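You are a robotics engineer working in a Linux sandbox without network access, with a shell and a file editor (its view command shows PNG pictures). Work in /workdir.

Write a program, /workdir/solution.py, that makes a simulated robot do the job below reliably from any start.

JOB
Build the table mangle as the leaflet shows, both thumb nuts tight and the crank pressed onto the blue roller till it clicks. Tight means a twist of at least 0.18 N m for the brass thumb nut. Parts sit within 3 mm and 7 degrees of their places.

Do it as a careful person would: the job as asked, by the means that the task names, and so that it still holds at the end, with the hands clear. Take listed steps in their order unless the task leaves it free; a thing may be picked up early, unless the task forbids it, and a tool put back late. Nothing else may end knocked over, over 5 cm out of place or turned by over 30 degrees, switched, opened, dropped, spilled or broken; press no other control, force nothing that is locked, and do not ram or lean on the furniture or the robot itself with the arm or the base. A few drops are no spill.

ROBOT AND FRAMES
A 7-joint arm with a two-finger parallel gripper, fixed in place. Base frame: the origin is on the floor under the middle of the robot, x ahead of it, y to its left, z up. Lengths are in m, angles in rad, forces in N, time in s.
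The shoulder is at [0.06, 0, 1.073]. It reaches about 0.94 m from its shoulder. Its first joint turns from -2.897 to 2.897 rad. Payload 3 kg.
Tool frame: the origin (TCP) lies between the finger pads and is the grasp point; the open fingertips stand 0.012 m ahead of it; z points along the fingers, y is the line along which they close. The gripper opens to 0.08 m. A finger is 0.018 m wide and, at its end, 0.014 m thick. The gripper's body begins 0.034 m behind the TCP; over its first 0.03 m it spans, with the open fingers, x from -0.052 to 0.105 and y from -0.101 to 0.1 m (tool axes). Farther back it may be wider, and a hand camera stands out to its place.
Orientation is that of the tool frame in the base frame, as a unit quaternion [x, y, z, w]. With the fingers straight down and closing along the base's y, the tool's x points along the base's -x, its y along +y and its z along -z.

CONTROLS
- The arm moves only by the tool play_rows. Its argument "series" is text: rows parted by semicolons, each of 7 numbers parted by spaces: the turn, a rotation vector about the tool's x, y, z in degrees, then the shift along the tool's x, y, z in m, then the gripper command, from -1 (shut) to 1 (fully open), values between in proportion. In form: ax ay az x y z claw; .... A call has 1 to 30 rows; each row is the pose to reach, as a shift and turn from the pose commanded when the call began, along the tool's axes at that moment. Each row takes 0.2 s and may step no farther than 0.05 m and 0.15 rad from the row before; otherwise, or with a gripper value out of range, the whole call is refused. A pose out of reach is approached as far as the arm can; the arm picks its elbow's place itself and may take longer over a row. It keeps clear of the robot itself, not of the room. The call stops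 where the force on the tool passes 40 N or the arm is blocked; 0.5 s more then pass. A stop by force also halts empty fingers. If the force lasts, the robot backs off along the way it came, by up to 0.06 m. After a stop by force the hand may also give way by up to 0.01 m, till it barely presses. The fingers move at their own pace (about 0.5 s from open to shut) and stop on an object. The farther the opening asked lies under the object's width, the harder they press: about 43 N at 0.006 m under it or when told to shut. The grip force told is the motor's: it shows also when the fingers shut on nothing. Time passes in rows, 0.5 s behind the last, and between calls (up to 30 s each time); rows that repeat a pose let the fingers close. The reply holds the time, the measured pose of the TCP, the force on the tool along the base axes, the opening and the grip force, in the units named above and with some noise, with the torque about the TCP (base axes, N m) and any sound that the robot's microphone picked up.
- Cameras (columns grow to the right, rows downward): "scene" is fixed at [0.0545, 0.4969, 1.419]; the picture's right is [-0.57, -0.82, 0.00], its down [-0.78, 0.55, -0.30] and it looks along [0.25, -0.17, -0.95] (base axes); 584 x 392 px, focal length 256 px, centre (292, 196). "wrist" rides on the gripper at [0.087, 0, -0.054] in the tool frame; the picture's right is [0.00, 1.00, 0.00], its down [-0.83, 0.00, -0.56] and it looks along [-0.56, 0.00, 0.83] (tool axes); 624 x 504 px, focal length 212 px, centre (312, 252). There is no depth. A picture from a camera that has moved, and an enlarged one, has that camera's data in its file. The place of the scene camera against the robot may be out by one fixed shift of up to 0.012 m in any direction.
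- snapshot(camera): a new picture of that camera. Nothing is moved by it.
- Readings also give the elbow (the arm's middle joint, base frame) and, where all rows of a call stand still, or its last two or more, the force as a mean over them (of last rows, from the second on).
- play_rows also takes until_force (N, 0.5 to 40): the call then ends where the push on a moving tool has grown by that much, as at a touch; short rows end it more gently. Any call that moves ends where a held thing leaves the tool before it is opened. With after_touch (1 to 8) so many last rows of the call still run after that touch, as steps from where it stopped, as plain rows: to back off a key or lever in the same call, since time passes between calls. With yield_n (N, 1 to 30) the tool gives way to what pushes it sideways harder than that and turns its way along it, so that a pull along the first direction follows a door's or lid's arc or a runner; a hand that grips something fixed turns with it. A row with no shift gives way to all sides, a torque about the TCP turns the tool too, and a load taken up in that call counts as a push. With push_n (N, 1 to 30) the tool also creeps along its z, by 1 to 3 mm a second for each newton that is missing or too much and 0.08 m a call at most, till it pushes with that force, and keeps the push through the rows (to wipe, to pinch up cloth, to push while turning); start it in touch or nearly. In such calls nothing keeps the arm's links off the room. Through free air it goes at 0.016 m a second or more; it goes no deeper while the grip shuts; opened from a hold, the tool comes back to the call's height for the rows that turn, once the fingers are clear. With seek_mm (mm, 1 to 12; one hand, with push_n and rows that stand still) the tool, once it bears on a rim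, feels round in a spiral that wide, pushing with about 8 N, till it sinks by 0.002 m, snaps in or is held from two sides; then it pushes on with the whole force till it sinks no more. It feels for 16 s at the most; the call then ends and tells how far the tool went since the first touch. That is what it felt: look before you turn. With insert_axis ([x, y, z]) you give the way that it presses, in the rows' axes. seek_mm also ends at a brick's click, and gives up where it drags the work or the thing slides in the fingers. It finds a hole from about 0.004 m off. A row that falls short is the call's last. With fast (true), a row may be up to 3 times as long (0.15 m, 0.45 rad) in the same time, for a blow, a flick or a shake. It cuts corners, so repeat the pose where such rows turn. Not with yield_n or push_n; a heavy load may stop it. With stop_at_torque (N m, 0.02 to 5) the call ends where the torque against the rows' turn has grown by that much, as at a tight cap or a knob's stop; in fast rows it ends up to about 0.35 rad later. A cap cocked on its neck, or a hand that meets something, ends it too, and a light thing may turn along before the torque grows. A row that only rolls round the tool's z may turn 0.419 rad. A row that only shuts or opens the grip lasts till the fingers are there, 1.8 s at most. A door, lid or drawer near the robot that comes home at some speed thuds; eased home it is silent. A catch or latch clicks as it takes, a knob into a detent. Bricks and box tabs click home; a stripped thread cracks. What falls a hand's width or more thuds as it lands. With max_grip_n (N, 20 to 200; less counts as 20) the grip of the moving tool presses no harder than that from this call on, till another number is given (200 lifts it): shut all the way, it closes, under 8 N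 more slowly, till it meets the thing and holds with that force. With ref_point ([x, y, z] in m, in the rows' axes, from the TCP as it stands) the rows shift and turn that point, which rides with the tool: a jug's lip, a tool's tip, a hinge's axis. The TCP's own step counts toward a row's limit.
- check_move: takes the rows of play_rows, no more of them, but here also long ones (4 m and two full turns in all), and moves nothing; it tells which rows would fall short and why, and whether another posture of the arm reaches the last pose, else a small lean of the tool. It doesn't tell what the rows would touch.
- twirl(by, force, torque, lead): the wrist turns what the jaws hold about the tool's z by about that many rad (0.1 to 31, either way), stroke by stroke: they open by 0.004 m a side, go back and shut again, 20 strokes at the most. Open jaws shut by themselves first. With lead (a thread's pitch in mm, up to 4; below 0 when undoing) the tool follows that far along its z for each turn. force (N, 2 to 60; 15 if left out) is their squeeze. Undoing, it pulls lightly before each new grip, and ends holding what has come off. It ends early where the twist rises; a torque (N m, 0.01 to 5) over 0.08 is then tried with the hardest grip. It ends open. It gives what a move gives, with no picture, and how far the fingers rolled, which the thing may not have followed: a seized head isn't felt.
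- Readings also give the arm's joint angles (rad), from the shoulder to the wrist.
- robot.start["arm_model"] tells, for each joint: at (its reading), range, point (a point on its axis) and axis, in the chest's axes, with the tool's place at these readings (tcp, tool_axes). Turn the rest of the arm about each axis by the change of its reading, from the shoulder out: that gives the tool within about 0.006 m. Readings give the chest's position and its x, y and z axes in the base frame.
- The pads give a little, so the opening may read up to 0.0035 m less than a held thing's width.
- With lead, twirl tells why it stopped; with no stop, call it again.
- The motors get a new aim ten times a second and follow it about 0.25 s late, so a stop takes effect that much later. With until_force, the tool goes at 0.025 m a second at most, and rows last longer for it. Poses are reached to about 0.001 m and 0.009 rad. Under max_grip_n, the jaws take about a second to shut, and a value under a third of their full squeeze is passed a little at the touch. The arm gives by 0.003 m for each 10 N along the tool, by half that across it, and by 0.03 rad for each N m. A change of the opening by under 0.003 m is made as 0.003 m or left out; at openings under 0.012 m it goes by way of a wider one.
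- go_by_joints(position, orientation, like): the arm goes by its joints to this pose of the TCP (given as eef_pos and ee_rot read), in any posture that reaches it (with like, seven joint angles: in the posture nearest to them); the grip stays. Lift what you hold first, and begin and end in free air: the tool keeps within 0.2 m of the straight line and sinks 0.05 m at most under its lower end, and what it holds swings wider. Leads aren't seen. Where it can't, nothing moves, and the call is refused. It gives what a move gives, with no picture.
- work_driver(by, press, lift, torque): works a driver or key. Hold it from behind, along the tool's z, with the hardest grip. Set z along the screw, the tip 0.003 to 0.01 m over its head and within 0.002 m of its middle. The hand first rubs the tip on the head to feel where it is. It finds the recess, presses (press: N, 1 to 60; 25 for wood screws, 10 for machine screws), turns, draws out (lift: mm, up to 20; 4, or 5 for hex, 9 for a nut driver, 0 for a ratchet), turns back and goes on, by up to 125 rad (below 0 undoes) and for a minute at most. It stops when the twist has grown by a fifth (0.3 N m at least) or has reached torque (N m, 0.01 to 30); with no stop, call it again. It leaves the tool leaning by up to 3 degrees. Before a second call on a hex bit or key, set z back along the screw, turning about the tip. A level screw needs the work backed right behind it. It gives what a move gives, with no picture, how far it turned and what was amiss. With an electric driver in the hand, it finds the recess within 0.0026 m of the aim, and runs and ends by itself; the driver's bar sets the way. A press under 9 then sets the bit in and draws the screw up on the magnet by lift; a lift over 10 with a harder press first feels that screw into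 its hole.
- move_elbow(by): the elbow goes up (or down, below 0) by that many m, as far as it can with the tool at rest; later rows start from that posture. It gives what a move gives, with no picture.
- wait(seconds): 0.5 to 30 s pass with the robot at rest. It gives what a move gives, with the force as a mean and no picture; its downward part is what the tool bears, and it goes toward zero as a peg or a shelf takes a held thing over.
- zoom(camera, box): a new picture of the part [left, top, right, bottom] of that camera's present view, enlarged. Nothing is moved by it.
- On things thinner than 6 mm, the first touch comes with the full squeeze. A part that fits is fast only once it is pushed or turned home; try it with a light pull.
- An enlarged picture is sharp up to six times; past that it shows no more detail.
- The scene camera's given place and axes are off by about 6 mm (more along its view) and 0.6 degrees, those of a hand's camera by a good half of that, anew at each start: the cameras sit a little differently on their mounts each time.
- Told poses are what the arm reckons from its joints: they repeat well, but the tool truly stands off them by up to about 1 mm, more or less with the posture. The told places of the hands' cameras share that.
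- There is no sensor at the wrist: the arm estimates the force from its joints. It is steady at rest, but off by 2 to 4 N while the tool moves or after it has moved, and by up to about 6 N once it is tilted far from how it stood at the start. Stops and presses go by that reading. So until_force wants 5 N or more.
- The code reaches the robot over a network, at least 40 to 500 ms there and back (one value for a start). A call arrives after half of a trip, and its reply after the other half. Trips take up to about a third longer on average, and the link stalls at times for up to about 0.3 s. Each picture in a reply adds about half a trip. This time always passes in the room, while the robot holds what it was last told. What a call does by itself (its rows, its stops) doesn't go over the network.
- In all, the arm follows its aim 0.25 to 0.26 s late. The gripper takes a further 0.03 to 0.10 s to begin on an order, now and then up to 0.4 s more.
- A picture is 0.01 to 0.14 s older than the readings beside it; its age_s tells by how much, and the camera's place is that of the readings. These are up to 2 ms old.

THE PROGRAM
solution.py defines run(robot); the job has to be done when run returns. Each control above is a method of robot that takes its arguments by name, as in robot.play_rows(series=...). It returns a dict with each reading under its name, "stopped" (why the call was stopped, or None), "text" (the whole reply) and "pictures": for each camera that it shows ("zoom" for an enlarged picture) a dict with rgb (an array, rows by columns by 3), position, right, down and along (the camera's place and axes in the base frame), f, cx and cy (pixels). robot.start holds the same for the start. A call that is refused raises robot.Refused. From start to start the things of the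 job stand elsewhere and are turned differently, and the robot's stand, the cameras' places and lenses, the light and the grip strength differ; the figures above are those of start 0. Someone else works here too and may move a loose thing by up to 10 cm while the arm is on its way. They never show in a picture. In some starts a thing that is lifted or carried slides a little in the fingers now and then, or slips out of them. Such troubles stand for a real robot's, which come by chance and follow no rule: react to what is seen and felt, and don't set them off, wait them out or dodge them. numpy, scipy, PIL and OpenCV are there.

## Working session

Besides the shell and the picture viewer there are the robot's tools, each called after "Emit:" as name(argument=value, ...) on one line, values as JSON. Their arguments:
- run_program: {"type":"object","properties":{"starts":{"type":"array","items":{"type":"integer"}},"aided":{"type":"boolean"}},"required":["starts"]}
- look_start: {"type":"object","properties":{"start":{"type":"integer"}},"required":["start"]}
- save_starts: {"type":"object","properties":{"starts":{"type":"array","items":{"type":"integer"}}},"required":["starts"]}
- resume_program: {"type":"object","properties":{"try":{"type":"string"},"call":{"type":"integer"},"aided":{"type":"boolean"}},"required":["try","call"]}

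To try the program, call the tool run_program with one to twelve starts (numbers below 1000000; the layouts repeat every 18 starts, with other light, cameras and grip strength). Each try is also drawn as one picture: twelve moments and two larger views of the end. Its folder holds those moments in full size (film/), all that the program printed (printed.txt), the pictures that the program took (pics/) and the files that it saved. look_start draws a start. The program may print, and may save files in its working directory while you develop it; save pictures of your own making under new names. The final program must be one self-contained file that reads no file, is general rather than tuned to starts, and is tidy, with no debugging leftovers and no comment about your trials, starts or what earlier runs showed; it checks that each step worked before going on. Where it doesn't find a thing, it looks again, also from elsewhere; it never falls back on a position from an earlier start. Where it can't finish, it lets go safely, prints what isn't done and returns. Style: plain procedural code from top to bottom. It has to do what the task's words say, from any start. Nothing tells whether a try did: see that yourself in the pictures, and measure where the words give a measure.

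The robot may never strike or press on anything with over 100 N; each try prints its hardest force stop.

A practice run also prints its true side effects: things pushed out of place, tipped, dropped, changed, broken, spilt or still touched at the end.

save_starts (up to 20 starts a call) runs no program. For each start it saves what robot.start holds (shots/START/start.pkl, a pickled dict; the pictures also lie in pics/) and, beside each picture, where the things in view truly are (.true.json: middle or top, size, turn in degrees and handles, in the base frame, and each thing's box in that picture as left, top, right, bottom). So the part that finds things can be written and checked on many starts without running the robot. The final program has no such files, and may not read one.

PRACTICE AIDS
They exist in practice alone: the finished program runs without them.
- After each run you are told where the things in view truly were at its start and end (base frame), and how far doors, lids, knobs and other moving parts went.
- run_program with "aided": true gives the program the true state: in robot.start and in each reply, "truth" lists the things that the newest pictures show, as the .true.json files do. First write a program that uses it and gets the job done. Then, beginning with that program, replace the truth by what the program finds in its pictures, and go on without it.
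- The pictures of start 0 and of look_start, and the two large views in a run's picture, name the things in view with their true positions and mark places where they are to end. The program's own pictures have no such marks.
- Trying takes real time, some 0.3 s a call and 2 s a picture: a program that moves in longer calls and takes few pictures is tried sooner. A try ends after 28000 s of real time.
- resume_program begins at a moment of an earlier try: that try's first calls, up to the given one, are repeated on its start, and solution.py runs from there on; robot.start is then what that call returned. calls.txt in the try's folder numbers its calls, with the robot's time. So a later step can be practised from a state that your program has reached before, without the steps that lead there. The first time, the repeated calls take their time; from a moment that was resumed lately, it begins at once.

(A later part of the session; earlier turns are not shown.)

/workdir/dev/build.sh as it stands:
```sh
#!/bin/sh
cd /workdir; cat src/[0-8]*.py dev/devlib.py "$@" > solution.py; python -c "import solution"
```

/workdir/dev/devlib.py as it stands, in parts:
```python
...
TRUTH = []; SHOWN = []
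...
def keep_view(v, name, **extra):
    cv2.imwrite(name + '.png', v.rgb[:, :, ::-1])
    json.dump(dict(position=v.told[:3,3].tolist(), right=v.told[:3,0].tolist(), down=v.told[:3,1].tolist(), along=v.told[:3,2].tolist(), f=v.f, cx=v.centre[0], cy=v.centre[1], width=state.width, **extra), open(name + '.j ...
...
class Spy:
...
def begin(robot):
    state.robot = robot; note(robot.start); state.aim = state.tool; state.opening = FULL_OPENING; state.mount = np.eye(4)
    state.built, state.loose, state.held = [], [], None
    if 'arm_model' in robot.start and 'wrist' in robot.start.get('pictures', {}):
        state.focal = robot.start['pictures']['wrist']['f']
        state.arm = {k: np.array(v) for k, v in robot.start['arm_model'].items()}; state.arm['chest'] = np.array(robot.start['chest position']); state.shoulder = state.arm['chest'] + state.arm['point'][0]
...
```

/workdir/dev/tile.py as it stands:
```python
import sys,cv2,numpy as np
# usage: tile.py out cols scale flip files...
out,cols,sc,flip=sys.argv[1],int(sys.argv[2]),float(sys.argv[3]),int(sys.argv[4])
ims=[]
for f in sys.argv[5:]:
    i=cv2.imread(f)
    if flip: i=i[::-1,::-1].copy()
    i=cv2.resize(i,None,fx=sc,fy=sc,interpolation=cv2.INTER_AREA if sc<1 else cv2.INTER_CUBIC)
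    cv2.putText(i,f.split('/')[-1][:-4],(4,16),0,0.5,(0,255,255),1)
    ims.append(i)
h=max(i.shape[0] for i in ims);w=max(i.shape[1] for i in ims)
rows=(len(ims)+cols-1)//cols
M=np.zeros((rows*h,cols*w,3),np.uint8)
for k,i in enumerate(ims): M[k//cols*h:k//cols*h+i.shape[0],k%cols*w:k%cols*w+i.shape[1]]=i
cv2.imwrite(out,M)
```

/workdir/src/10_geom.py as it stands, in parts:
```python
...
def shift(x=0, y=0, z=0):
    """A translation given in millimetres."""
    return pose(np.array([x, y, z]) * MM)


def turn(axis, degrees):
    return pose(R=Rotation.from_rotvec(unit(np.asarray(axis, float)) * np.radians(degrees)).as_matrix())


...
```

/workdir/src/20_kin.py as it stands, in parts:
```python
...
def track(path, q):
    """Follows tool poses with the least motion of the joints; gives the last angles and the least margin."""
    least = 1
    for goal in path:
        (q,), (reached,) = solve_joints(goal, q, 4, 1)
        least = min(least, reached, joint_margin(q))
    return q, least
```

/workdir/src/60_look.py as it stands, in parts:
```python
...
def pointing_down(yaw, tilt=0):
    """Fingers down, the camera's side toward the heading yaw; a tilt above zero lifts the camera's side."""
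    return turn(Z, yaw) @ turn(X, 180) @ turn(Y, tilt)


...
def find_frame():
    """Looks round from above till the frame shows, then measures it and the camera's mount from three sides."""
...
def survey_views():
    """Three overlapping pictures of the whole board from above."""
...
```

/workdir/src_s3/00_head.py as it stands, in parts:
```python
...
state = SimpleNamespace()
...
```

View /workdir/dev/t.png

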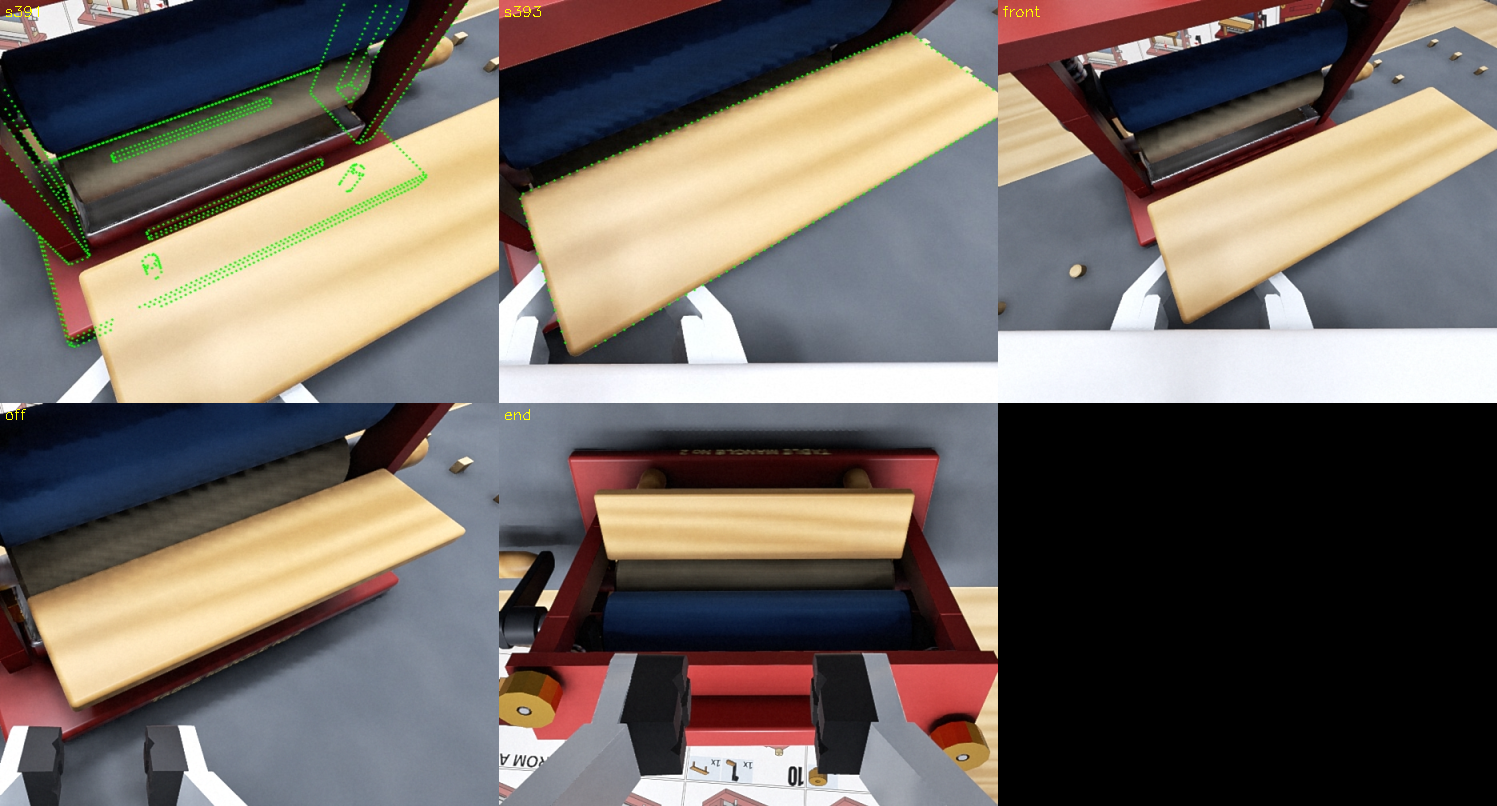

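View /workdir/runs/025_start7/film.png

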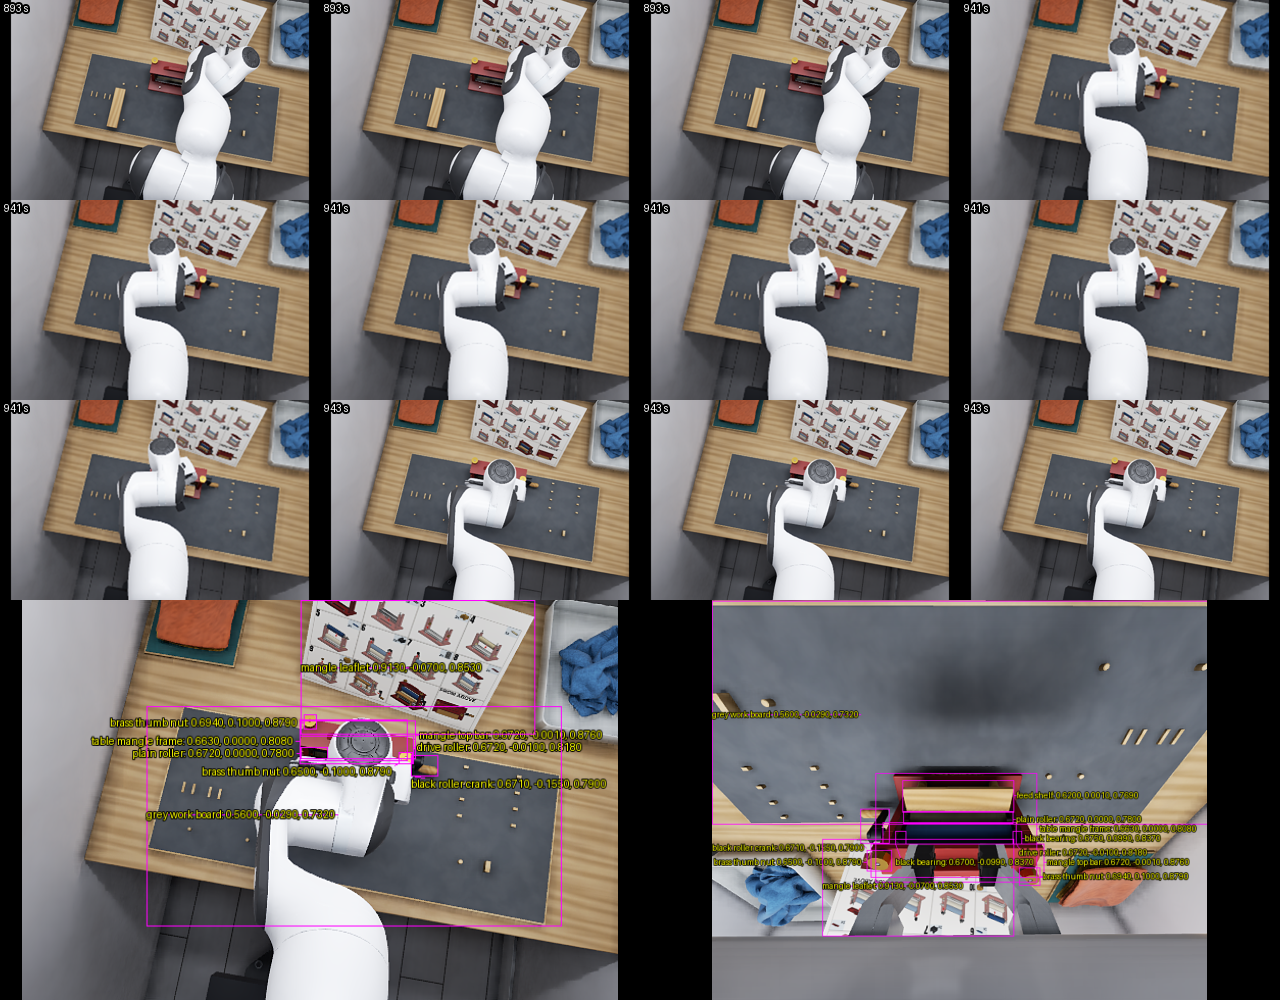

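```bash
cd /workdir
cat > dev/t_x.py <<'E'
def run(robot):
    robot = Spy(robot); state.debug = 0
    begin(robot); find_frame()
    V = survey_views()
    for i, v in enumerate(V): keep_view(v, 'wide%d' % i)
    json.dump(TRUTH, open('truth.json', 'w')); np.save('cal.npy', [state.mount, state.frame])
E
dev/build.sh dev/t_x.py
```

```text
(no output)
```

Emit:
run_program(starts=[36,37,38,39,41,44,46,47,48,51,52,53], aided=true)

```text
start 36: the program ran to its end; ended at 27 s after 18 calls; force stops 0; side effects: none; picture: runs/026_start36/film.png
truly, at the start (base frame, m): table mangle frame middle [0.483, 0.525, 0.808], turned -45.0 degrees; mangle gutter middle [0.407, 0.332, 0.737], turned -172.0 degrees; plain roller middle [0.721, 0.318, 0.748], turned -133.0 degrees; drive roller middle [0.676, 0.257, 0.748], turned -137.0 degrees; brass bearing middle [0.231, 0.585, 0.736], turned 159.0 degrees; black bearing middle [0.153, 0.683, 0.745], turned 179.0 degrees; coil spring middle [0.325, 0.608, 0.741], turned -45.0 degrees; brass bearing middle [0.226, 0.409, 0.736], turned 44.0 degrees; black bearing middle [0.124, 0.734, 0.741], turned 31.0 degrees; coil spring middle [0.081, 0.653, 0.741], turned 24.0 degrees; mangle top bar middle [0.298, 0.759, 0.742], turned -39.0 degrees; feed shelf middle [0.148, 0.559, 0.757], turned -45.0 degrees; brass thumb nut middle [0.069, 0.711, 0.73], turned 50.0 degrees; brass thumb nut middle [0.302, 0.552, 0.737], turned -6.0 degrees; black roller crank middle [0.508, 0.134, 0.74], turned -172.0 degrees
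truly, at the end (base frame, m): table mangle frame middle [0.483, 0.525, 0.808], turned -45.0 degrees; mangle gutter middle [0.407, 0.332, 0.737], turned -172.0 degrees; plain roller middle [0.721, 0.318, 0.748], turned -133.0 degrees; drive roller middle [0.676, 0.257, 0.748], turned -137.0 degrees; brass bearing middle [0.231, 0.585, 0.736], turned 159.0 degrees; black bearing middle [0.153, 0.683, 0.745], turned 179.0 degrees; coil spring middle [0.325, 0.608, 0.741], turned -45.0 degrees; brass bearing middle [0.226, 0.409, 0.736], turned 44.0 degrees; black bearing middle [0.124, 0.734, 0.741], turned 31.0 degrees; coil spring middle [0.081, 0.653, 0.741], turned 24.0 degrees; mangle top bar middle [0.298, 0.759, 0.742], turned -39.0 degrees; feed shelf middle [0.148, 0.559, 0.757], turned -45.0 degrees; brass thumb nut middle [0.069, 0.711, 0.73], turned 50.0 degrees; brass thumb nut middle [0.302, 0.552, 0.737], turned -6.0 degrees; black roller crank middle [0.508, 0.134, 0.74], turned -172.0 degrees; grey work board middle [0.431, 0.431, 0.732], turned -45.0 degrees

start 37: the program ran to its end; ended at 26 s after 18 calls; force stops 0; side effects: none; picture: runs/026_start37/film.png
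truly, at the start (base frame, m): table mangle frame middle [0.518, 0.49, 0.808], turned -45.0 degrees; mangle gutter middle [0.458, 0.24, 0.737], turned 46.0 degrees; plain roller middle [0.757, 0.283, 0.748], turned -133.0 degrees; drive roller middle [0.712, 0.222, 0.748], turned -136.0 degrees; brass bearing middle [0.272, 0.624, 0.736], turned -20.0 degrees; black bearing middle [0.371, 0.503, 0.741], turned 81.0 degrees; coil spring middle [0.361, 0.573, 0.741], turned -45.0 degrees; brass bearing middle [0.218, 0.682, 0.736], turned -105.0 degrees; black bearing middle [0.345, 0.373, 0.741], turned 20.0 degrees; coil spring middle [0.154, 0.588, 0.741], turned 74.0 degrees; mangle top bar middle [0.346, 0.693, 0.742], turned -45.0 degrees; feed shelf middle [0.221, 0.47, 0.757], turned 172.0 degrees; brass thumb nut middle [0.103, 0.545, 0.737], turned -159.0 degrees; brass thumb nut middle [0.176, 0.723, 0.737], turned 80.0 degrees; black roller crank middle [0.3, 0.319, 0.735], turned 143.0 degrees
truly, at the end (base frame, m): table mangle frame middle [0.518, 0.49, 0.808], turned -45.0 degrees; mangle gutter middle [0.458, 0.24, 0.737], turned 46.0 degrees; plain roller middle [0.757, 0.283, 0.748], turned -133.0 degrees; drive roller middle [0.712, 0.222, 0.748], turned -136.0 degrees; brass bearing middle [0.272, 0.624, 0.736], turned -20.0 degrees; black bearing middle [0.371, 0.503, 0.741], turned 81.0 degrees; coil spring middle [0.361, 0.573, 0.741], turned -45.0 degrees; brass bearing middle [0.218, 0.682, 0.736], turned -105.0 degrees; black bearing middle [0.345, 0.373, 0.741], turned 20.0 degrees; coil spring middle [0.154, 0.588, 0.741], turned 74.0 degrees; mangle top bar middle [0.346, 0.693, 0.742], turned -45.0 degrees; feed shelf middle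 [0.221, 0.47, 0.757], turned 172.0 degrees; brass thumb nut middle [0.103, 0.545, 0.737], turned -159.0 degrees; brass thumb nut middle [0.176, 0.723, 0.737], turned 80.0 degrees; black roller crank middle [0.3, 0.319, 0.735], turned 143.0 degrees; grey work board middle [0.467, 0.396, 0.732], turned -45.0 degrees

start 38: the program ran to its end; ended at 29 s after 18 calls; force stops 0; side effects: none; picture: runs/026_start38/film.png
truly, at the start (base frame, m): table mangle frame middle [0.613, 0.03, 0.808], turned -90.0 degrees; mangle gutter middle [0.453, 0.087, 0.737], turned 82.0 degrees; plain roller middle [0.635, -0.285, 0.748], turned -178.0 degrees; drive roller middle [0.56, -0.296, 0.748], turned 178.0 degrees; brass bearing middle [0.363, 0.004, 0.736], turned 67.0 degrees; black bearing middle [0.325, 0.349, 0.736], turned 176.0 degrees; coil spring middle [0.56, 0.2, 0.741], turned -90.0 degrees; brass bearing middle [0.466, 0.297, 0.736], turned 45.0 degrees; black bearing middle [0.462, 0.423, 0.741], turned 167.0 degrees; coil spring middle [0.468, 0.242, 0.741], turned 78.0 degrees; mangle top bar middle [0.635, 0.295, 0.742], turned -90.0 degrees; feed shelf middle [0.4, 0.29, 0.757], turned -90.0 degrees; brass thumb nut middle [0.327, 0.304, 0.73], turned 99.0 degrees; brass thumb nut middle [0.545, 0.427, 0.737], turned -25.0 degrees; black roller crank middle [0.49, -0.094, 0.739], turned 7.0 degrees; grey work board middle [0.51, 0.0, 0.732], turned -90.0 degrees
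truly, at the end (base frame, m): table mangle frame middle [0.613, 0.03, 0.808], turned -90.0 degrees; mangle gutter middle [0.453, 0.087, 0.737], turned 82.0 degrees; plain roller middle [0.635, -0.285, 0.748], turned -178.0 degrees; drive roller middle [0.56, -0.296, 0.748], turned 178.0 degrees; brass bearing middle [0.363, 0.004, 0.736], turned 67.0 degrees; black bearing middle [0.325, 0.349, 0.736], turned 176.0 degrees; coil spring middle [0.56, 0.2, 0.741], turned -90.0 degrees; brass bearing middle [0.466, 0.297, 0.736], turned 45.0 degrees; black bearing middle [0.462, 0.423, 0.741], turned 167.0 degrees; coil spring middle [0.468, 0.242, 0.741], turned 78.0 degrees; mangle top bar middle [0.635, 0.295, 0.742], turned -90.0 degrees; feed shelf middle [0.4, 0.29, 0.757], turned -90.0 degrees; brass thumb nut middle [0.327, 0.304, 0.73], turned 99.0 degrees; brass thumb nut middle [0.545, 0.427, 0.737], turned -25.0 degrees; black roller crank middle [0.49, -0.094, 0.739], turned 7.0 degrees; grey work board middle [0.51, 0.0, 0.732], turned -90.0 degrees

start 39: the program ran to its end; ended at 29 s after 18 calls; force stops 0; side effects: none; picture: runs/026_start39/film.png
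truly, at the start (base frame, m): table mangle frame middle [0.491, 0.515, 0.808], turned -44.0 degrees; mangle gutter middle [0.352, 0.359, 0.737], turned 11.0 degrees; plain roller middle [0.731, 0.31, 0.748], turned -132.0 degrees; drive roller middle [0.687, 0.248, 0.748], turned -136.0 degrees; brass bearing middle [0.287, 0.526, 0.736], turned -123.0 degrees; black bearing middle [0.288, 0.452, 0.741], turned 23.0 degrees; coil spring middle [0.332, 0.596, 0.741], turned -44.0 degrees; brass bearing middle [0.268, 0.6, 0.736], turned -3.0 degrees; black bearing middle [0.164, 0.458, 0.741], turned 76.0 degrees; coil spring middle [0.231, 0.545, 0.741], turned 175.0 degrees; mangle top bar middle [0.316, 0.716, 0.742], turned -44.0 degrees; feed shelf middle [0.095, 0.562, 0.757], turned 157.0 degrees; brass thumb nut middle [0.149, 0.667, 0.737], turned -179.0 degrees; brass thumb nut middle [0.153, 0.731, 0.737], turned -170.0 degrees; black roller crank middle [0.611, 0.23, 0.739], turned -56.0 degrees; grey work board middle [0.44, 0.42, 0.732], turned -44.0 degrees
truly, at the end (base frame, m): table mangle frame middle [0.491, 0.515, 0.808], turned -44.0 degrees; mangle gutter middle [0.352, 0.359, 0.737], turned 11.0 degrees; plain roller middle [0.731, 0.31, 0.748], turned -132.0 degrees; drive roller middle [0.687, 0.248, 0.748], turned -136.0 degrees; brass bearing middle [0.287, 0.526, 0.736], turned -123.0 degrees; black bearing middle [0.288, 0.452, 0.741], turned 23.0 degrees; coil spring middle [0.332, 0.596, 0.741], turned -44.0 degrees; brass bearing middle [0.268, 0.6, 0.736], turned -3.0 degrees; black bearing middle [0.164, 0.458, 0.741], turned 76.0 degrees; coil spring middle [0.231, 0.545, 0.741], turned 175.0 degrees; mangle top bar middle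 [0.316, 0.716, 0.742], turned -44.0 degrees; feed shelf middle [0.095, 0.562, 0.757], turned 157.0 degrees; brass thumb nut middle [0.149, 0.667, 0.737], turned -179.0 degrees; brass thumb nut middle [0.153, 0.731, 0.737], turned -170.0 degrees; black roller crank middle [0.611, 0.23, 0.739], turned -56.0 degrees; mangle leaflet middle [0.725, 0.569, 0.853], turned -49.0 degrees

start 41: the program ran to its end; ended at 30 s after 18 calls; force stops 0; side effects: none; picture: runs/026_start41/film.png
truly, at the start (base frame, m): table mangle frame middle [0.491, 0.517, 0.808], turned -45.0 degrees; mangle gutter middle [0.418, 0.294, 0.737], turned 16.0 degrees; plain roller middle [0.728, 0.308, 0.748], turned -134.0 degrees; drive roller middle [0.683, 0.247, 0.748], turned -137.0 degrees; brass bearing middle [0.206, 0.446, 0.736], turned 26.0 degrees; black bearing middle [0.134, 0.469, 0.736], turned -106.0 degrees; coil spring middle [0.333, 0.6, 0.741], turned -45.0 degrees; brass bearing middle [0.28, 0.488, 0.736], turned -155.0 degrees; black bearing middle [0.068, 0.54, 0.738], turned 178.0 degrees; coil spring middle [0.118, 0.721, 0.741], turned 150.0 degrees; mangle top bar middle [0.32, 0.721, 0.742], turned -45.0 degrees; feed shelf middle [0.1, 0.61, 0.757], turned -52.0 degrees; brass thumb nut middle [0.26, 0.609, 0.737], turned -25.0 degrees; brass thumb nut middle [0.27, 0.67, 0.737], turned 22.0 degrees; black roller crank middle [0.58, 0.145, 0.739], turned -169.0 degrees; grey work board middle [0.439, 0.423, 0.732], turned -45.0 degrees
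truly, at the end (base frame, m): table mangle frame middle [0.491, 0.517, 0.808], turned -45.0 degrees; mangle gutter middle [0.418, 0.294, 0.737], turned 16.0 degrees; plain roller middle [0.728, 0.308, 0.748], turned -134.0 degrees; drive roller middle [0.683, 0.247, 0.748], turned -137.0 degrees; brass bearing middle [0.206, 0.446, 0.736], turned 26.0 degrees; black bearing middle [0.134, 0.469, 0.736], turned -106.0 degrees; coil spring middle [0.333, 0.6, 0.741], turned -45.0 degrees; brass bearing middle [0.28, 0.488, 0.736], turned -155.0 degrees; black bearing middle [0.068, 0.54, 0.738], turned 178.0 degrees; coil spring middle [0.118, 0.721, 0.741], turned 150.0 degrees; mangle top bar middle [0.32, 0.721, 0.742], turned -45.0 degrees; feed shelf middle [0.1, 0.61, 0.757], turned -52.0 degrees; brass thumb nut middle [0.26, 0.609, 0.737], turned -25.0 degrees; brass thumb nut middle [0.27, 0.67, 0.737], turned 22.0 degrees; black roller crank middle [0.58, 0.145, 0.739], turned -169.0 degrees; grey work board middle [0.439, 0.423, 0.732], turned -45.0 degrees

start 44: the program ran to its end; ended at 29 s after 18 calls; force stops 0; side effects: none; picture: runs/026_start44/film.png
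truly, at the start (base frame, m): table mangle frame middle [0.483, 0.455, 0.808], turned -45.0 degrees; mangle gutter middle [0.406, 0.206, 0.737], turned -55.0 degrees; plain roller middle [0.721, 0.247, 0.748], turned -133.0 degrees; drive roller middle [0.676, 0.186, 0.748], turned -136.0 degrees; brass bearing middle [0.07, 0.486, 0.736], turned 142.0 degrees; black bearing middle [0.319, 0.306, 0.741], turned -63.0 degrees; coil spring middle [0.325, 0.537, 0.741], turned -45.0 degrees; brass bearing middle [0.243, 0.421, 0.736], turned 52.0 degrees; black bearing middle [0.119, 0.414, 0.736], turned 74.0 degrees; coil spring middle [0.341, 0.426, 0.741], turned 114.0 degrees; mangle top bar middle [0.319, 0.726, 0.741], turned 105.0 degrees; feed shelf middle [0.148, 0.488, 0.757], turned -45.0 degrees; brass thumb nut middle [0.059, 0.571, 0.737], turned -128.0 degrees; brass thumb nut middle [0.221, 0.648, 0.737], turned 66.0 degrees; black roller crank middle [0.496, 0.059, 0.735], turned 146.0 degrees
truly, at the end (base frame, m): table mangle frame middle [0.483, 0.455, 0.808], turned -45.0 degrees; mangle gutter middle [0.406, 0.206, 0.737], turned -55.0 degrees; plain roller middle [0.721, 0.247, 0.748], turned -133.0 degrees; drive roller middle [0.676, 0.186, 0.748], turned -136.0 degrees; brass bearing middle [0.07, 0.486, 0.736], turned 142.0 degrees; black bearing middle [0.319, 0.306, 0.741], turned -63.0 degrees; coil spring middle [0.325, 0.537, 0.741], turned -45.0 degrees; brass bearing middle [0.243, 0.421, 0.736], turned 52.0 degrees; black bearing middle [0.119, 0.414, 0.736], turned 74.0 degrees; coil spring middle [0.341, 0.426, 0.741], turned 114.0 degrees; mangle top bar middle [0.319, 0.726, 0.741], turned 105.0 degrees; feed shelf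 middle [0.148, 0.488, 0.757], turned -45.0 degrees; brass thumb nut middle [0.059, 0.571, 0.737], turned -128.0 degrees; brass thumb nut middle [0.221, 0.648, 0.737], turned 66.0 degrees; black roller crank middle [0.496, 0.059, 0.735], turned 146.0 degrees; grey work board middle [0.431, 0.361, 0.732], turned -45.0 degrees

start 46: the program ran to its end; ended at 27 s after 18 calls; force stops 0; side effects: none; picture: runs/026_start46/film.png
truly, at the start (base frame, m): table mangle frame middle [0.49, 0.52, 0.808], turned -46.0 degrees; mangle gutter middle [0.443, 0.246, 0.737], turned -32.0 degrees; plain roller middle [0.725, 0.309, 0.748], turned -134.0 degrees; drive roller middle [0.679, 0.249, 0.748], turned -138.0 degrees; brass bearing middle [0.226, 0.584, 0.736], turned -69.0 degrees; black bearing middle [0.294, 0.59, 0.741], turned 31.0 degrees; coil spring middle [0.334, 0.605, 0.741], turned -46.0 degrees; brass bearing middle [0.134, 0.667, 0.736], turned -31.0 degrees; black bearing middle [0.052, 0.544, 0.732], turned 54.0 degrees; coil spring middle [0.377, 0.474, 0.741], turned 9.0 degrees; mangle top bar middle [0.331, 0.707, 0.742], turned 125.0 degrees; feed shelf middle [0.156, 0.558, 0.757], turned -46.0 degrees; brass thumb nut middle [0.23, 0.453, 0.737], turned 138.0 degrees; brass thumb nut middle [0.357, 0.515, 0.737], turned -76.0 degrees; black roller crank middle [0.498, 0.337, 0.739], turned -123.0 degrees
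truly, at the end (base frame, m): table mangle frame middle [0.49, 0.52, 0.808], turned -46.0 degrees; mangle gutter middle [0.443, 0.246, 0.737], turned -32.0 degrees; plain roller middle [0.725, 0.309, 0.748], turned -134.0 degrees; drive roller middle [0.679, 0.249, 0.748], turned -138.0 degrees; brass bearing middle [0.226, 0.584, 0.736], turned -69.0 degrees; black bearing middle [0.294, 0.59, 0.741], turned 31.0 degrees; coil spring middle [0.334, 0.605, 0.741], turned -46.0 degrees; brass bearing middle [0.134, 0.667, 0.736], turned -31.0 degrees; black bearing middle [0.052, 0.544, 0.732], turned 54.0 degrees; coil spring middle [0.377, 0.474, 0.741], turned 9.0 degrees; mangle top bar middle [0.331, 0.707, 0.742], turned 125.0 degrees; feed shelf middle [0.156, 0.558, 0.757], turned -46.0 degrees; brass thumb nut middle [0.23, 0.453, 0.737], turned 138.0 degrees; brass thumb nut middle [0.357, 0.515, 0.737], turned -76.0 degrees; black roller crank middle [0.498, 0.337, 0.739], turned -123.0 degrees; grey work board middle [0.437, 0.427, 0.732], turned -46.0 degrees

start 47: the program ran to its end; ended at 30 s after 18 calls; force stops 0; side effects: none; picture: runs/026_start47/film.png
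truly, at the start (base frame, m): table mangle frame middle [0.412, -0.459, 0.808], turned -135.0 degrees; mangle gutter middle [0.187, -0.447, 0.737], turned 72.0 degrees; plain roller middle [0.203, -0.696, 0.748], turned 136.0 degrees; drive roller middle [0.142, -0.651, 0.748], turned 133.0 degrees; brass bearing middle [0.233, -0.232, 0.732], turned 60.0 degrees; black bearing middle [0.562, -0.056, 0.741], turned -135.0 degrees; coil spring middle [0.495, -0.301, 0.741], turned -135.0 degrees; brass bearing middle [0.486, -0.171, 0.736], turned 36.0 degrees; black bearing middle [0.695, -0.148, 0.738], turned 104.0 degrees; coil spring middle [0.443, -0.019, 0.728], turned 46.0 degrees; mangle top bar middle [0.615, -0.288, 0.742], turned -135.0 degrees; feed shelf middle [0.414, -0.15, 0.757], turned 47.0 degrees; brass thumb nut middle [0.514, -0.133, 0.737], turned 172.0 degrees; brass thumb nut middle [0.434, -0.27, 0.737], turned 142.0 degrees; black roller crank middle [0.047, -0.629, 0.739], turned -32.0 degrees; grey work board middle [0.318, -0.406, 0.732], turned -135.0 degrees
truly, at the end (base frame, m): table mangle frame middle [0.412, -0.459, 0.808], turned -135.0 degrees; mangle gutter middle [0.187, -0.447, 0.737], turned 72.0 degrees; plain roller middle [0.203, -0.696, 0.748], turned 136.0 degrees; drive roller middle [0.142, -0.651, 0.748], turned 133.0 degrees; brass bearing middle [0.233, -0.232, 0.732], turned 60.0 degrees; coil spring middle [0.495, -0.301, 0.741], turned -135.0 degrees; black bearing middle [0.695, -0.148, 0.738], turned 104.0 degrees; mangle top bar middle [0.615, -0.288, 0.742], turned -135.0 degrees; feed shelf middle [0.414, -0.15, 0.757], turned 47.0 degrees; brass thumb nut middle [0.434, -0.27, 0.737], turned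 142.0 degrees; black roller crank middle [0.047, -0.629, 0.739], turned -32.0 degrees; grey work board middle [0.318, -0.406, 0.732], turned -135.0 degrees; mangle leaflet middle [0.52, -0.623, 0.853], turned -137.0 degrees

start 48: the program ran to its end; ended at 32 s after 18 calls; force stops 0; side effects: none; picture: runs/026_start48/film.png
truly, at the start (base frame, m): table mangle frame middle [0.518, 0.49, 0.808], turned -45.0 degrees; mangle gutter middle [0.481, 0.233, 0.737], turned -164.0 degrees; plain roller middle [0.757, 0.283, 0.748], turned -134.0 degrees; drive roller middle [0.712, 0.222, 0.748], turned -137.0 degrees; brass bearing middle [0.371, 0.298, 0.736], turned -141.0 degrees; black bearing middle [0.343, 0.397, 0.741], turned -7.0 degrees; coil spring middle [0.361, 0.573, 0.741], turned -45.0 degrees; brass bearing middle [0.171, 0.61, 0.736], turned 12.0 degrees; black bearing middle [0.213, 0.388, 0.737], turned 146.0 degrees; coil spring middle [0.23, 0.697, 0.741], turned 116.0 degrees; mangle top bar middle [0.346, 0.693, 0.742], turned -45.0 degrees; feed shelf middle [0.145, 0.5, 0.757], turned -45.0 degrees; brass thumb nut middle [0.278, 0.366, 0.737], turned -159.0 degrees; brass thumb nut middle [0.102, 0.673, 0.732], turned 50.0 degrees; black roller crank middle [0.639, 0.119, 0.739], turned -146.0 degrees; grey work board middle [0.467, 0.396, 0.732], turned -45.0 degrees
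truly, at the end (base frame, m): table mangle frame middle [0.518, 0.49, 0.808], turned -45.0 degrees; mangle gutter middle [0.481, 0.233, 0.737], turned -164.0 degrees; plain roller middle [0.757, 0.283, 0.748], turned -134.0 degrees; drive roller middle [0.712, 0.222, 0.748], turned -137.0 degrees; brass bearing middle [0.371, 0.298, 0.736], turned -141.0 degrees; black bearing middle [0.343, 0.397, 0.741], turned -7.0 degrees; coil spring middle [0.361, 0.573, 0.741], turned -45.0 degrees; brass bearing middle [0.171, 0.61, 0.736], turned 12.0 degrees; black bearing middle [0.213, 0.388, 0.737], turned 146.0 degrees; coil spring middle [0.23, 0.697, 0.741], turned 116.0 degrees; mangle top bar middle [0.346, 0.693, 0.742], turned -45.0 degrees; feed shelf middle [0.145, 0.5, 0.757], turned -45.0 degrees; brass thumb nut middle [0.278, 0.366, 0.737], turned -159.0 degrees; brass thumb nut middle [0.102, 0.673, 0.732], turned 50.0 degrees; black roller crank middle [0.639, 0.119, 0.739], turned -146.0 degrees; grey work board middle [0.467, 0.396, 0.732], turned -45.0 degrees

start 51: the program ran to its end; ended at 28 s after 18 calls; force stops 0; side effects: none; picture: runs/026_start51/film.png
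truly, at the start (base frame, m): table mangle frame middle [0.483, 0.525, 0.808], turned -45.0 degrees; mangle gutter middle [0.361, 0.403, 0.737], turned -45.0 degrees; plain roller middle [0.721, 0.318, 0.748], turned -134.0 degrees; drive roller middle [0.676, 0.257, 0.748], turned -137.0 degrees; brass bearing middle [0.215, 0.395, 0.733], turned -23.0 degrees; black bearing middle [0.204, 0.469, 0.741], turned 73.0 degrees; coil spring middle [0.325, 0.608, 0.741], turned -45.0 degrees; brass bearing middle [0.32, 0.351, 0.736], turned 155.0 degrees; black bearing middle [0.11, 0.712, 0.741], turned -68.0 degrees; coil spring middle [0.262, 0.362, 0.741], turned -13.0 degrees; mangle top bar middle [0.311, 0.728, 0.742], turned -45.0 degrees; feed shelf middle [0.08, 0.667, 0.753], turned 136.0 degrees; brass thumb nut middle [0.211, 0.588, 0.737], turned 31.0 degrees; brass thumb nut middle [0.151, 0.547, 0.737], turned -13.0 degrees; black roller crank middle [0.578, 0.243, 0.739], turned 131.0 degrees; grey work board middle [0.431, 0.431, 0.732], turned -45.0 degrees
truly, at the end (base frame, m): table mangle frame middle [0.483, 0.525, 0.808], turned -45.0 degrees; mangle gutter middle [0.361, 0.403, 0.737], turned -45.0 degrees; plain roller middle [0.721, 0.318, 0.748], turned -134.0 degrees; drive roller middle [0.676, 0.257, 0.748], turned -137.0 degrees; brass bearing middle [0.215, 0.395, 0.733], turned -23.0 degrees; black bearing middle [0.204, 0.469, 0.741], turned 73.0 degrees; coil spring middle [0.325, 0.608, 0.741], turned -45.0 degrees; brass bearing middle [0.32, 0.351, 0.736], turned 155.0 degrees; black bearing middle [0.11, 0.712, 0.741], turned -68.0 degrees; coil spring middle [0.262, 0.362, 0.741], turned -13.0 degrees; mangle top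 bar middle [0.311, 0.728, 0.742], turned -45.0 degrees; feed shelf middle [0.08, 0.667, 0.753], turned 136.0 degrees; brass thumb nut middle [0.211, 0.588, 0.737], turned 31.0 degrees; brass thumb nut middle [0.151, 0.547, 0.737], turned -13.0 degrees; black roller crank middle [0.578, 0.243, 0.739], turned 131.0 degrees; grey work board middle [0.431, 0.431, 0.732], turned -45.0 degrees

start 52: the program ran to its end; ended at 27 s after 18 calls; force stops 0; side effects: none; picture: runs/026_start52/film.png
truly, at the start (base frame, m): table mangle frame middle [0.518, 0.419, 0.808], turned -45.0 degrees; mangle gutter middle [0.438, 0.344, 0.737], turned -45.0 degrees; plain roller middle [0.757, 0.212, 0.748], turned -134.0 degrees; drive roller middle [0.712, 0.151, 0.748], turned -137.0 degrees; brass bearing middle [0.2, 0.336, 0.732], turned -150.0 degrees; black bearing middle [0.277, 0.574, 0.741], turned -178.0 degrees; coil spring middle [0.361, 0.502, 0.741], turned -45.0 degrees; brass bearing middle [0.269, 0.495, 0.736], turned -40.0 degrees; black bearing middle [0.334, 0.36, 0.741], turned 57.0 degrees; coil spring middle [0.286, 0.383, 0.741], turned 163.0 degrees; mangle top bar middle [0.346, 0.622, 0.742], turned -45.0 degrees; feed shelf middle [0.162, 0.465, 0.757], turned -9.0 degrees; brass thumb nut middle [0.298, 0.31, 0.737], turned 69.0 degrees; brass thumb nut middle [0.102, 0.604, 0.732], turned 37.0 degrees; black roller crank middle [0.546, 0.069, 0.739], turned 34.0 degrees
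truly, at the end (base frame, m): table mangle frame middle [0.518, 0.419, 0.808], turned -45.0 degrees; mangle gutter middle [0.438, 0.344, 0.737], turned -45.0 degrees; plain roller middle [0.757, 0.212, 0.748], turned -134.0 degrees; drive roller middle [0.712, 0.151, 0.748], turned -137.0 degrees; black bearing middle [0.277, 0.574, 0.741], turned -178.0 degrees; coil spring middle [0.361, 0.502, 0.741], turned -45.0 degrees; black bearing middle [0.334, 0.36, 0.741], turned 57.0 degrees; coil spring middle [0.286, 0.383, 0.741], turned 163.0 degrees; mangle top bar middle [0.346, 0.622, 0.742], turned -45.0 degrees; brass thumb nut middle [0.298, 0.31, 0.737], turned 69.0 degrees; brass thumb nut middle [0.102, 0.604, 0.732], turned 37.0 degrees; black roller crank middle [0.546, 0.069, 0.739], turned 34.0 degrees; grey work board middle [0.467, 0.325, 0.732], turned -45.0 degrees

start 53: the program ran to its end; ended at 26 s after 18 calls; force stops 0; side effects: none; picture: runs/026_start53/film.png
truly, at the start (base frame, m): table mangle frame middle [0.471, -0.456, 0.808], turned -135.0 degrees; mangle gutter middle [0.208, -0.436, 0.737], turned 131.0 degrees; plain roller middle [0.263, -0.693, 0.748], turned 137.0 degrees; drive roller middle [0.202, -0.648, 0.748], turned 133.0 degrees; brass bearing middle [0.422, -0.273, 0.736], turned 19.0 degrees; black bearing middle [0.354, -0.287, 0.741], turned 54.0 degrees; coil spring middle [0.555, -0.299, 0.741], turned -135.0 degrees; brass bearing middle [0.598, -0.204, 0.736], turned -7.0 degrees; black bearing middle [0.384, -0.194, 0.741], turned -146.0 degrees; coil spring middle [0.673, -0.095, 0.741], turned 148.0 degrees; mangle top bar middle [0.675, -0.285, 0.742], turned -135.0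 degrees; feed shelf middle [0.557, -0.105, 0.757], turned 47.0 degrees; brass thumb nut middle [0.668, -0.198, 0.737], turned -23.0 degrees; brass thumb nut middle [0.728, -0.139, 0.737], turned 37.0 degrees; black roller crank middle [0.329, -0.401, 0.739], turned -72.0 degrees; grey work board middle [0.378, -0.404, 0.732], turned -135.0 degrees
truly, at the end (base frame, m): table mangle frame middle [0.471, -0.456, 0.808], turned -135.0 degrees; mangle gutter middle [0.208, -0.436, 0.737], turned 131.0 degrees; plain roller middle [0.263, -0.693, 0.748], turned 137.0 degrees; drive roller middle [0.202, -0.648, 0.748], turned 133.0 degrees; brass bearing middle [0.422, -0.273, 0.736], turned 19.0 degrees; black bearing middle [0.354, -0.287, 0.741], turned 54.0 degrees; coil spring middle [0.555, -0.299, 0.741], turned -135.0 degrees; brass bearing middle [0.598, -0.204, 0.736], turned -7.0 degrees; black bearing middle [0.384, -0.194, 0.741], turned -146.0 degrees; coil spring middle [0.673, -0.095, 0.741], turned 148.0 degrees; mangle top bar middle [0.675, -0.285, 0.742], turned -135.0 degrees; feed shelf middle [0.557, -0.105, 0.757], turned 47.0 degrees; brass thumb nut middle [0.668, -0.198, 0.737], turned -23.0 degrees; brass thumb nut middle [0.728, -0.139, 0.737], turned 37.0 degrees; black roller crank middle [0.329, -0.401, 0.739], turned -72.0 degrees; grey work board middle [0.378, -0.404, 0.732], turned -135.0 degrees
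```

```bash
cd /workdir; grep -h "calibrated\|elbow" runs/026_*/log.txt; python dev/tile.py dev/t.png 3 0.8 0 runs/026_start{36,44,47}/wide[012].png
```

```text
[12] calibrated [0.9  0.81 0.82 0.73 0.78] chi 40 [ 0.17 -1.41  3.49  0.62  0.21  0.09]
[12] calibrated [0.87 0.85 0.78 0.74 0.8 ] chi 8 [-2.3  -0.28  3.87  0.24 -0.27  0.01]
[12] calibrated [0.84 0.81 0.84 0.72 0.81] chi 11 [-1.19 -0.74  0.27 -0.05 -0.01 -0.06]
[12] calibrated [0.87 0.86 0.85 0.75 0.81] chi 17 [-0.45  0.94  1.51 -0.03 -0.04  0.18]
[12] calibrated [0.86 0.87 0.82 0.72 0.81] chi 14 [ 1.8  -1.55  0.08 -0.07 -0.24 -0.2 ]
[12] calibrated [0.85 0.88 0.8  0.71 0.78] chi 14 [ 1.25 -2.78  2.13  0.15 -0.03  0.21]
[12] calibrated [0.88 0.84 0.84 0.73 0.78] chi 16 [-0.77  1.57  4.18  0.14 -0.12  0.08]
[12] calibrated [0.85 0.81 0.79 0.72 0.8 ] chi 13 [ 0.75  0.01  1.14  0.28 -0.09 -0.15]
[12] calibrated [0.85 0.84 0.78 0.72 0.79] chi 9 [-3.79 -3.29  3.49 -0.39 -0.21 -0.13]
[12] calibrated [0.86 0.8  0.86 0.72 0.81] chi 19 [-1.4   0.47 -5.85  0.26  0.34  0.07]
[12] calibrated [0.88 0.82 0.8  0.74 0.79] chi 20 [ 1.63 -0.36  6.31  0.07  0.05 -0.1 ]
[12] calibrated [0.82 0.85 0.91 0.74 0.8 ] chi 16 [-2.29 -0.15 -2.44 -0.32  0.21  0.08]
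```

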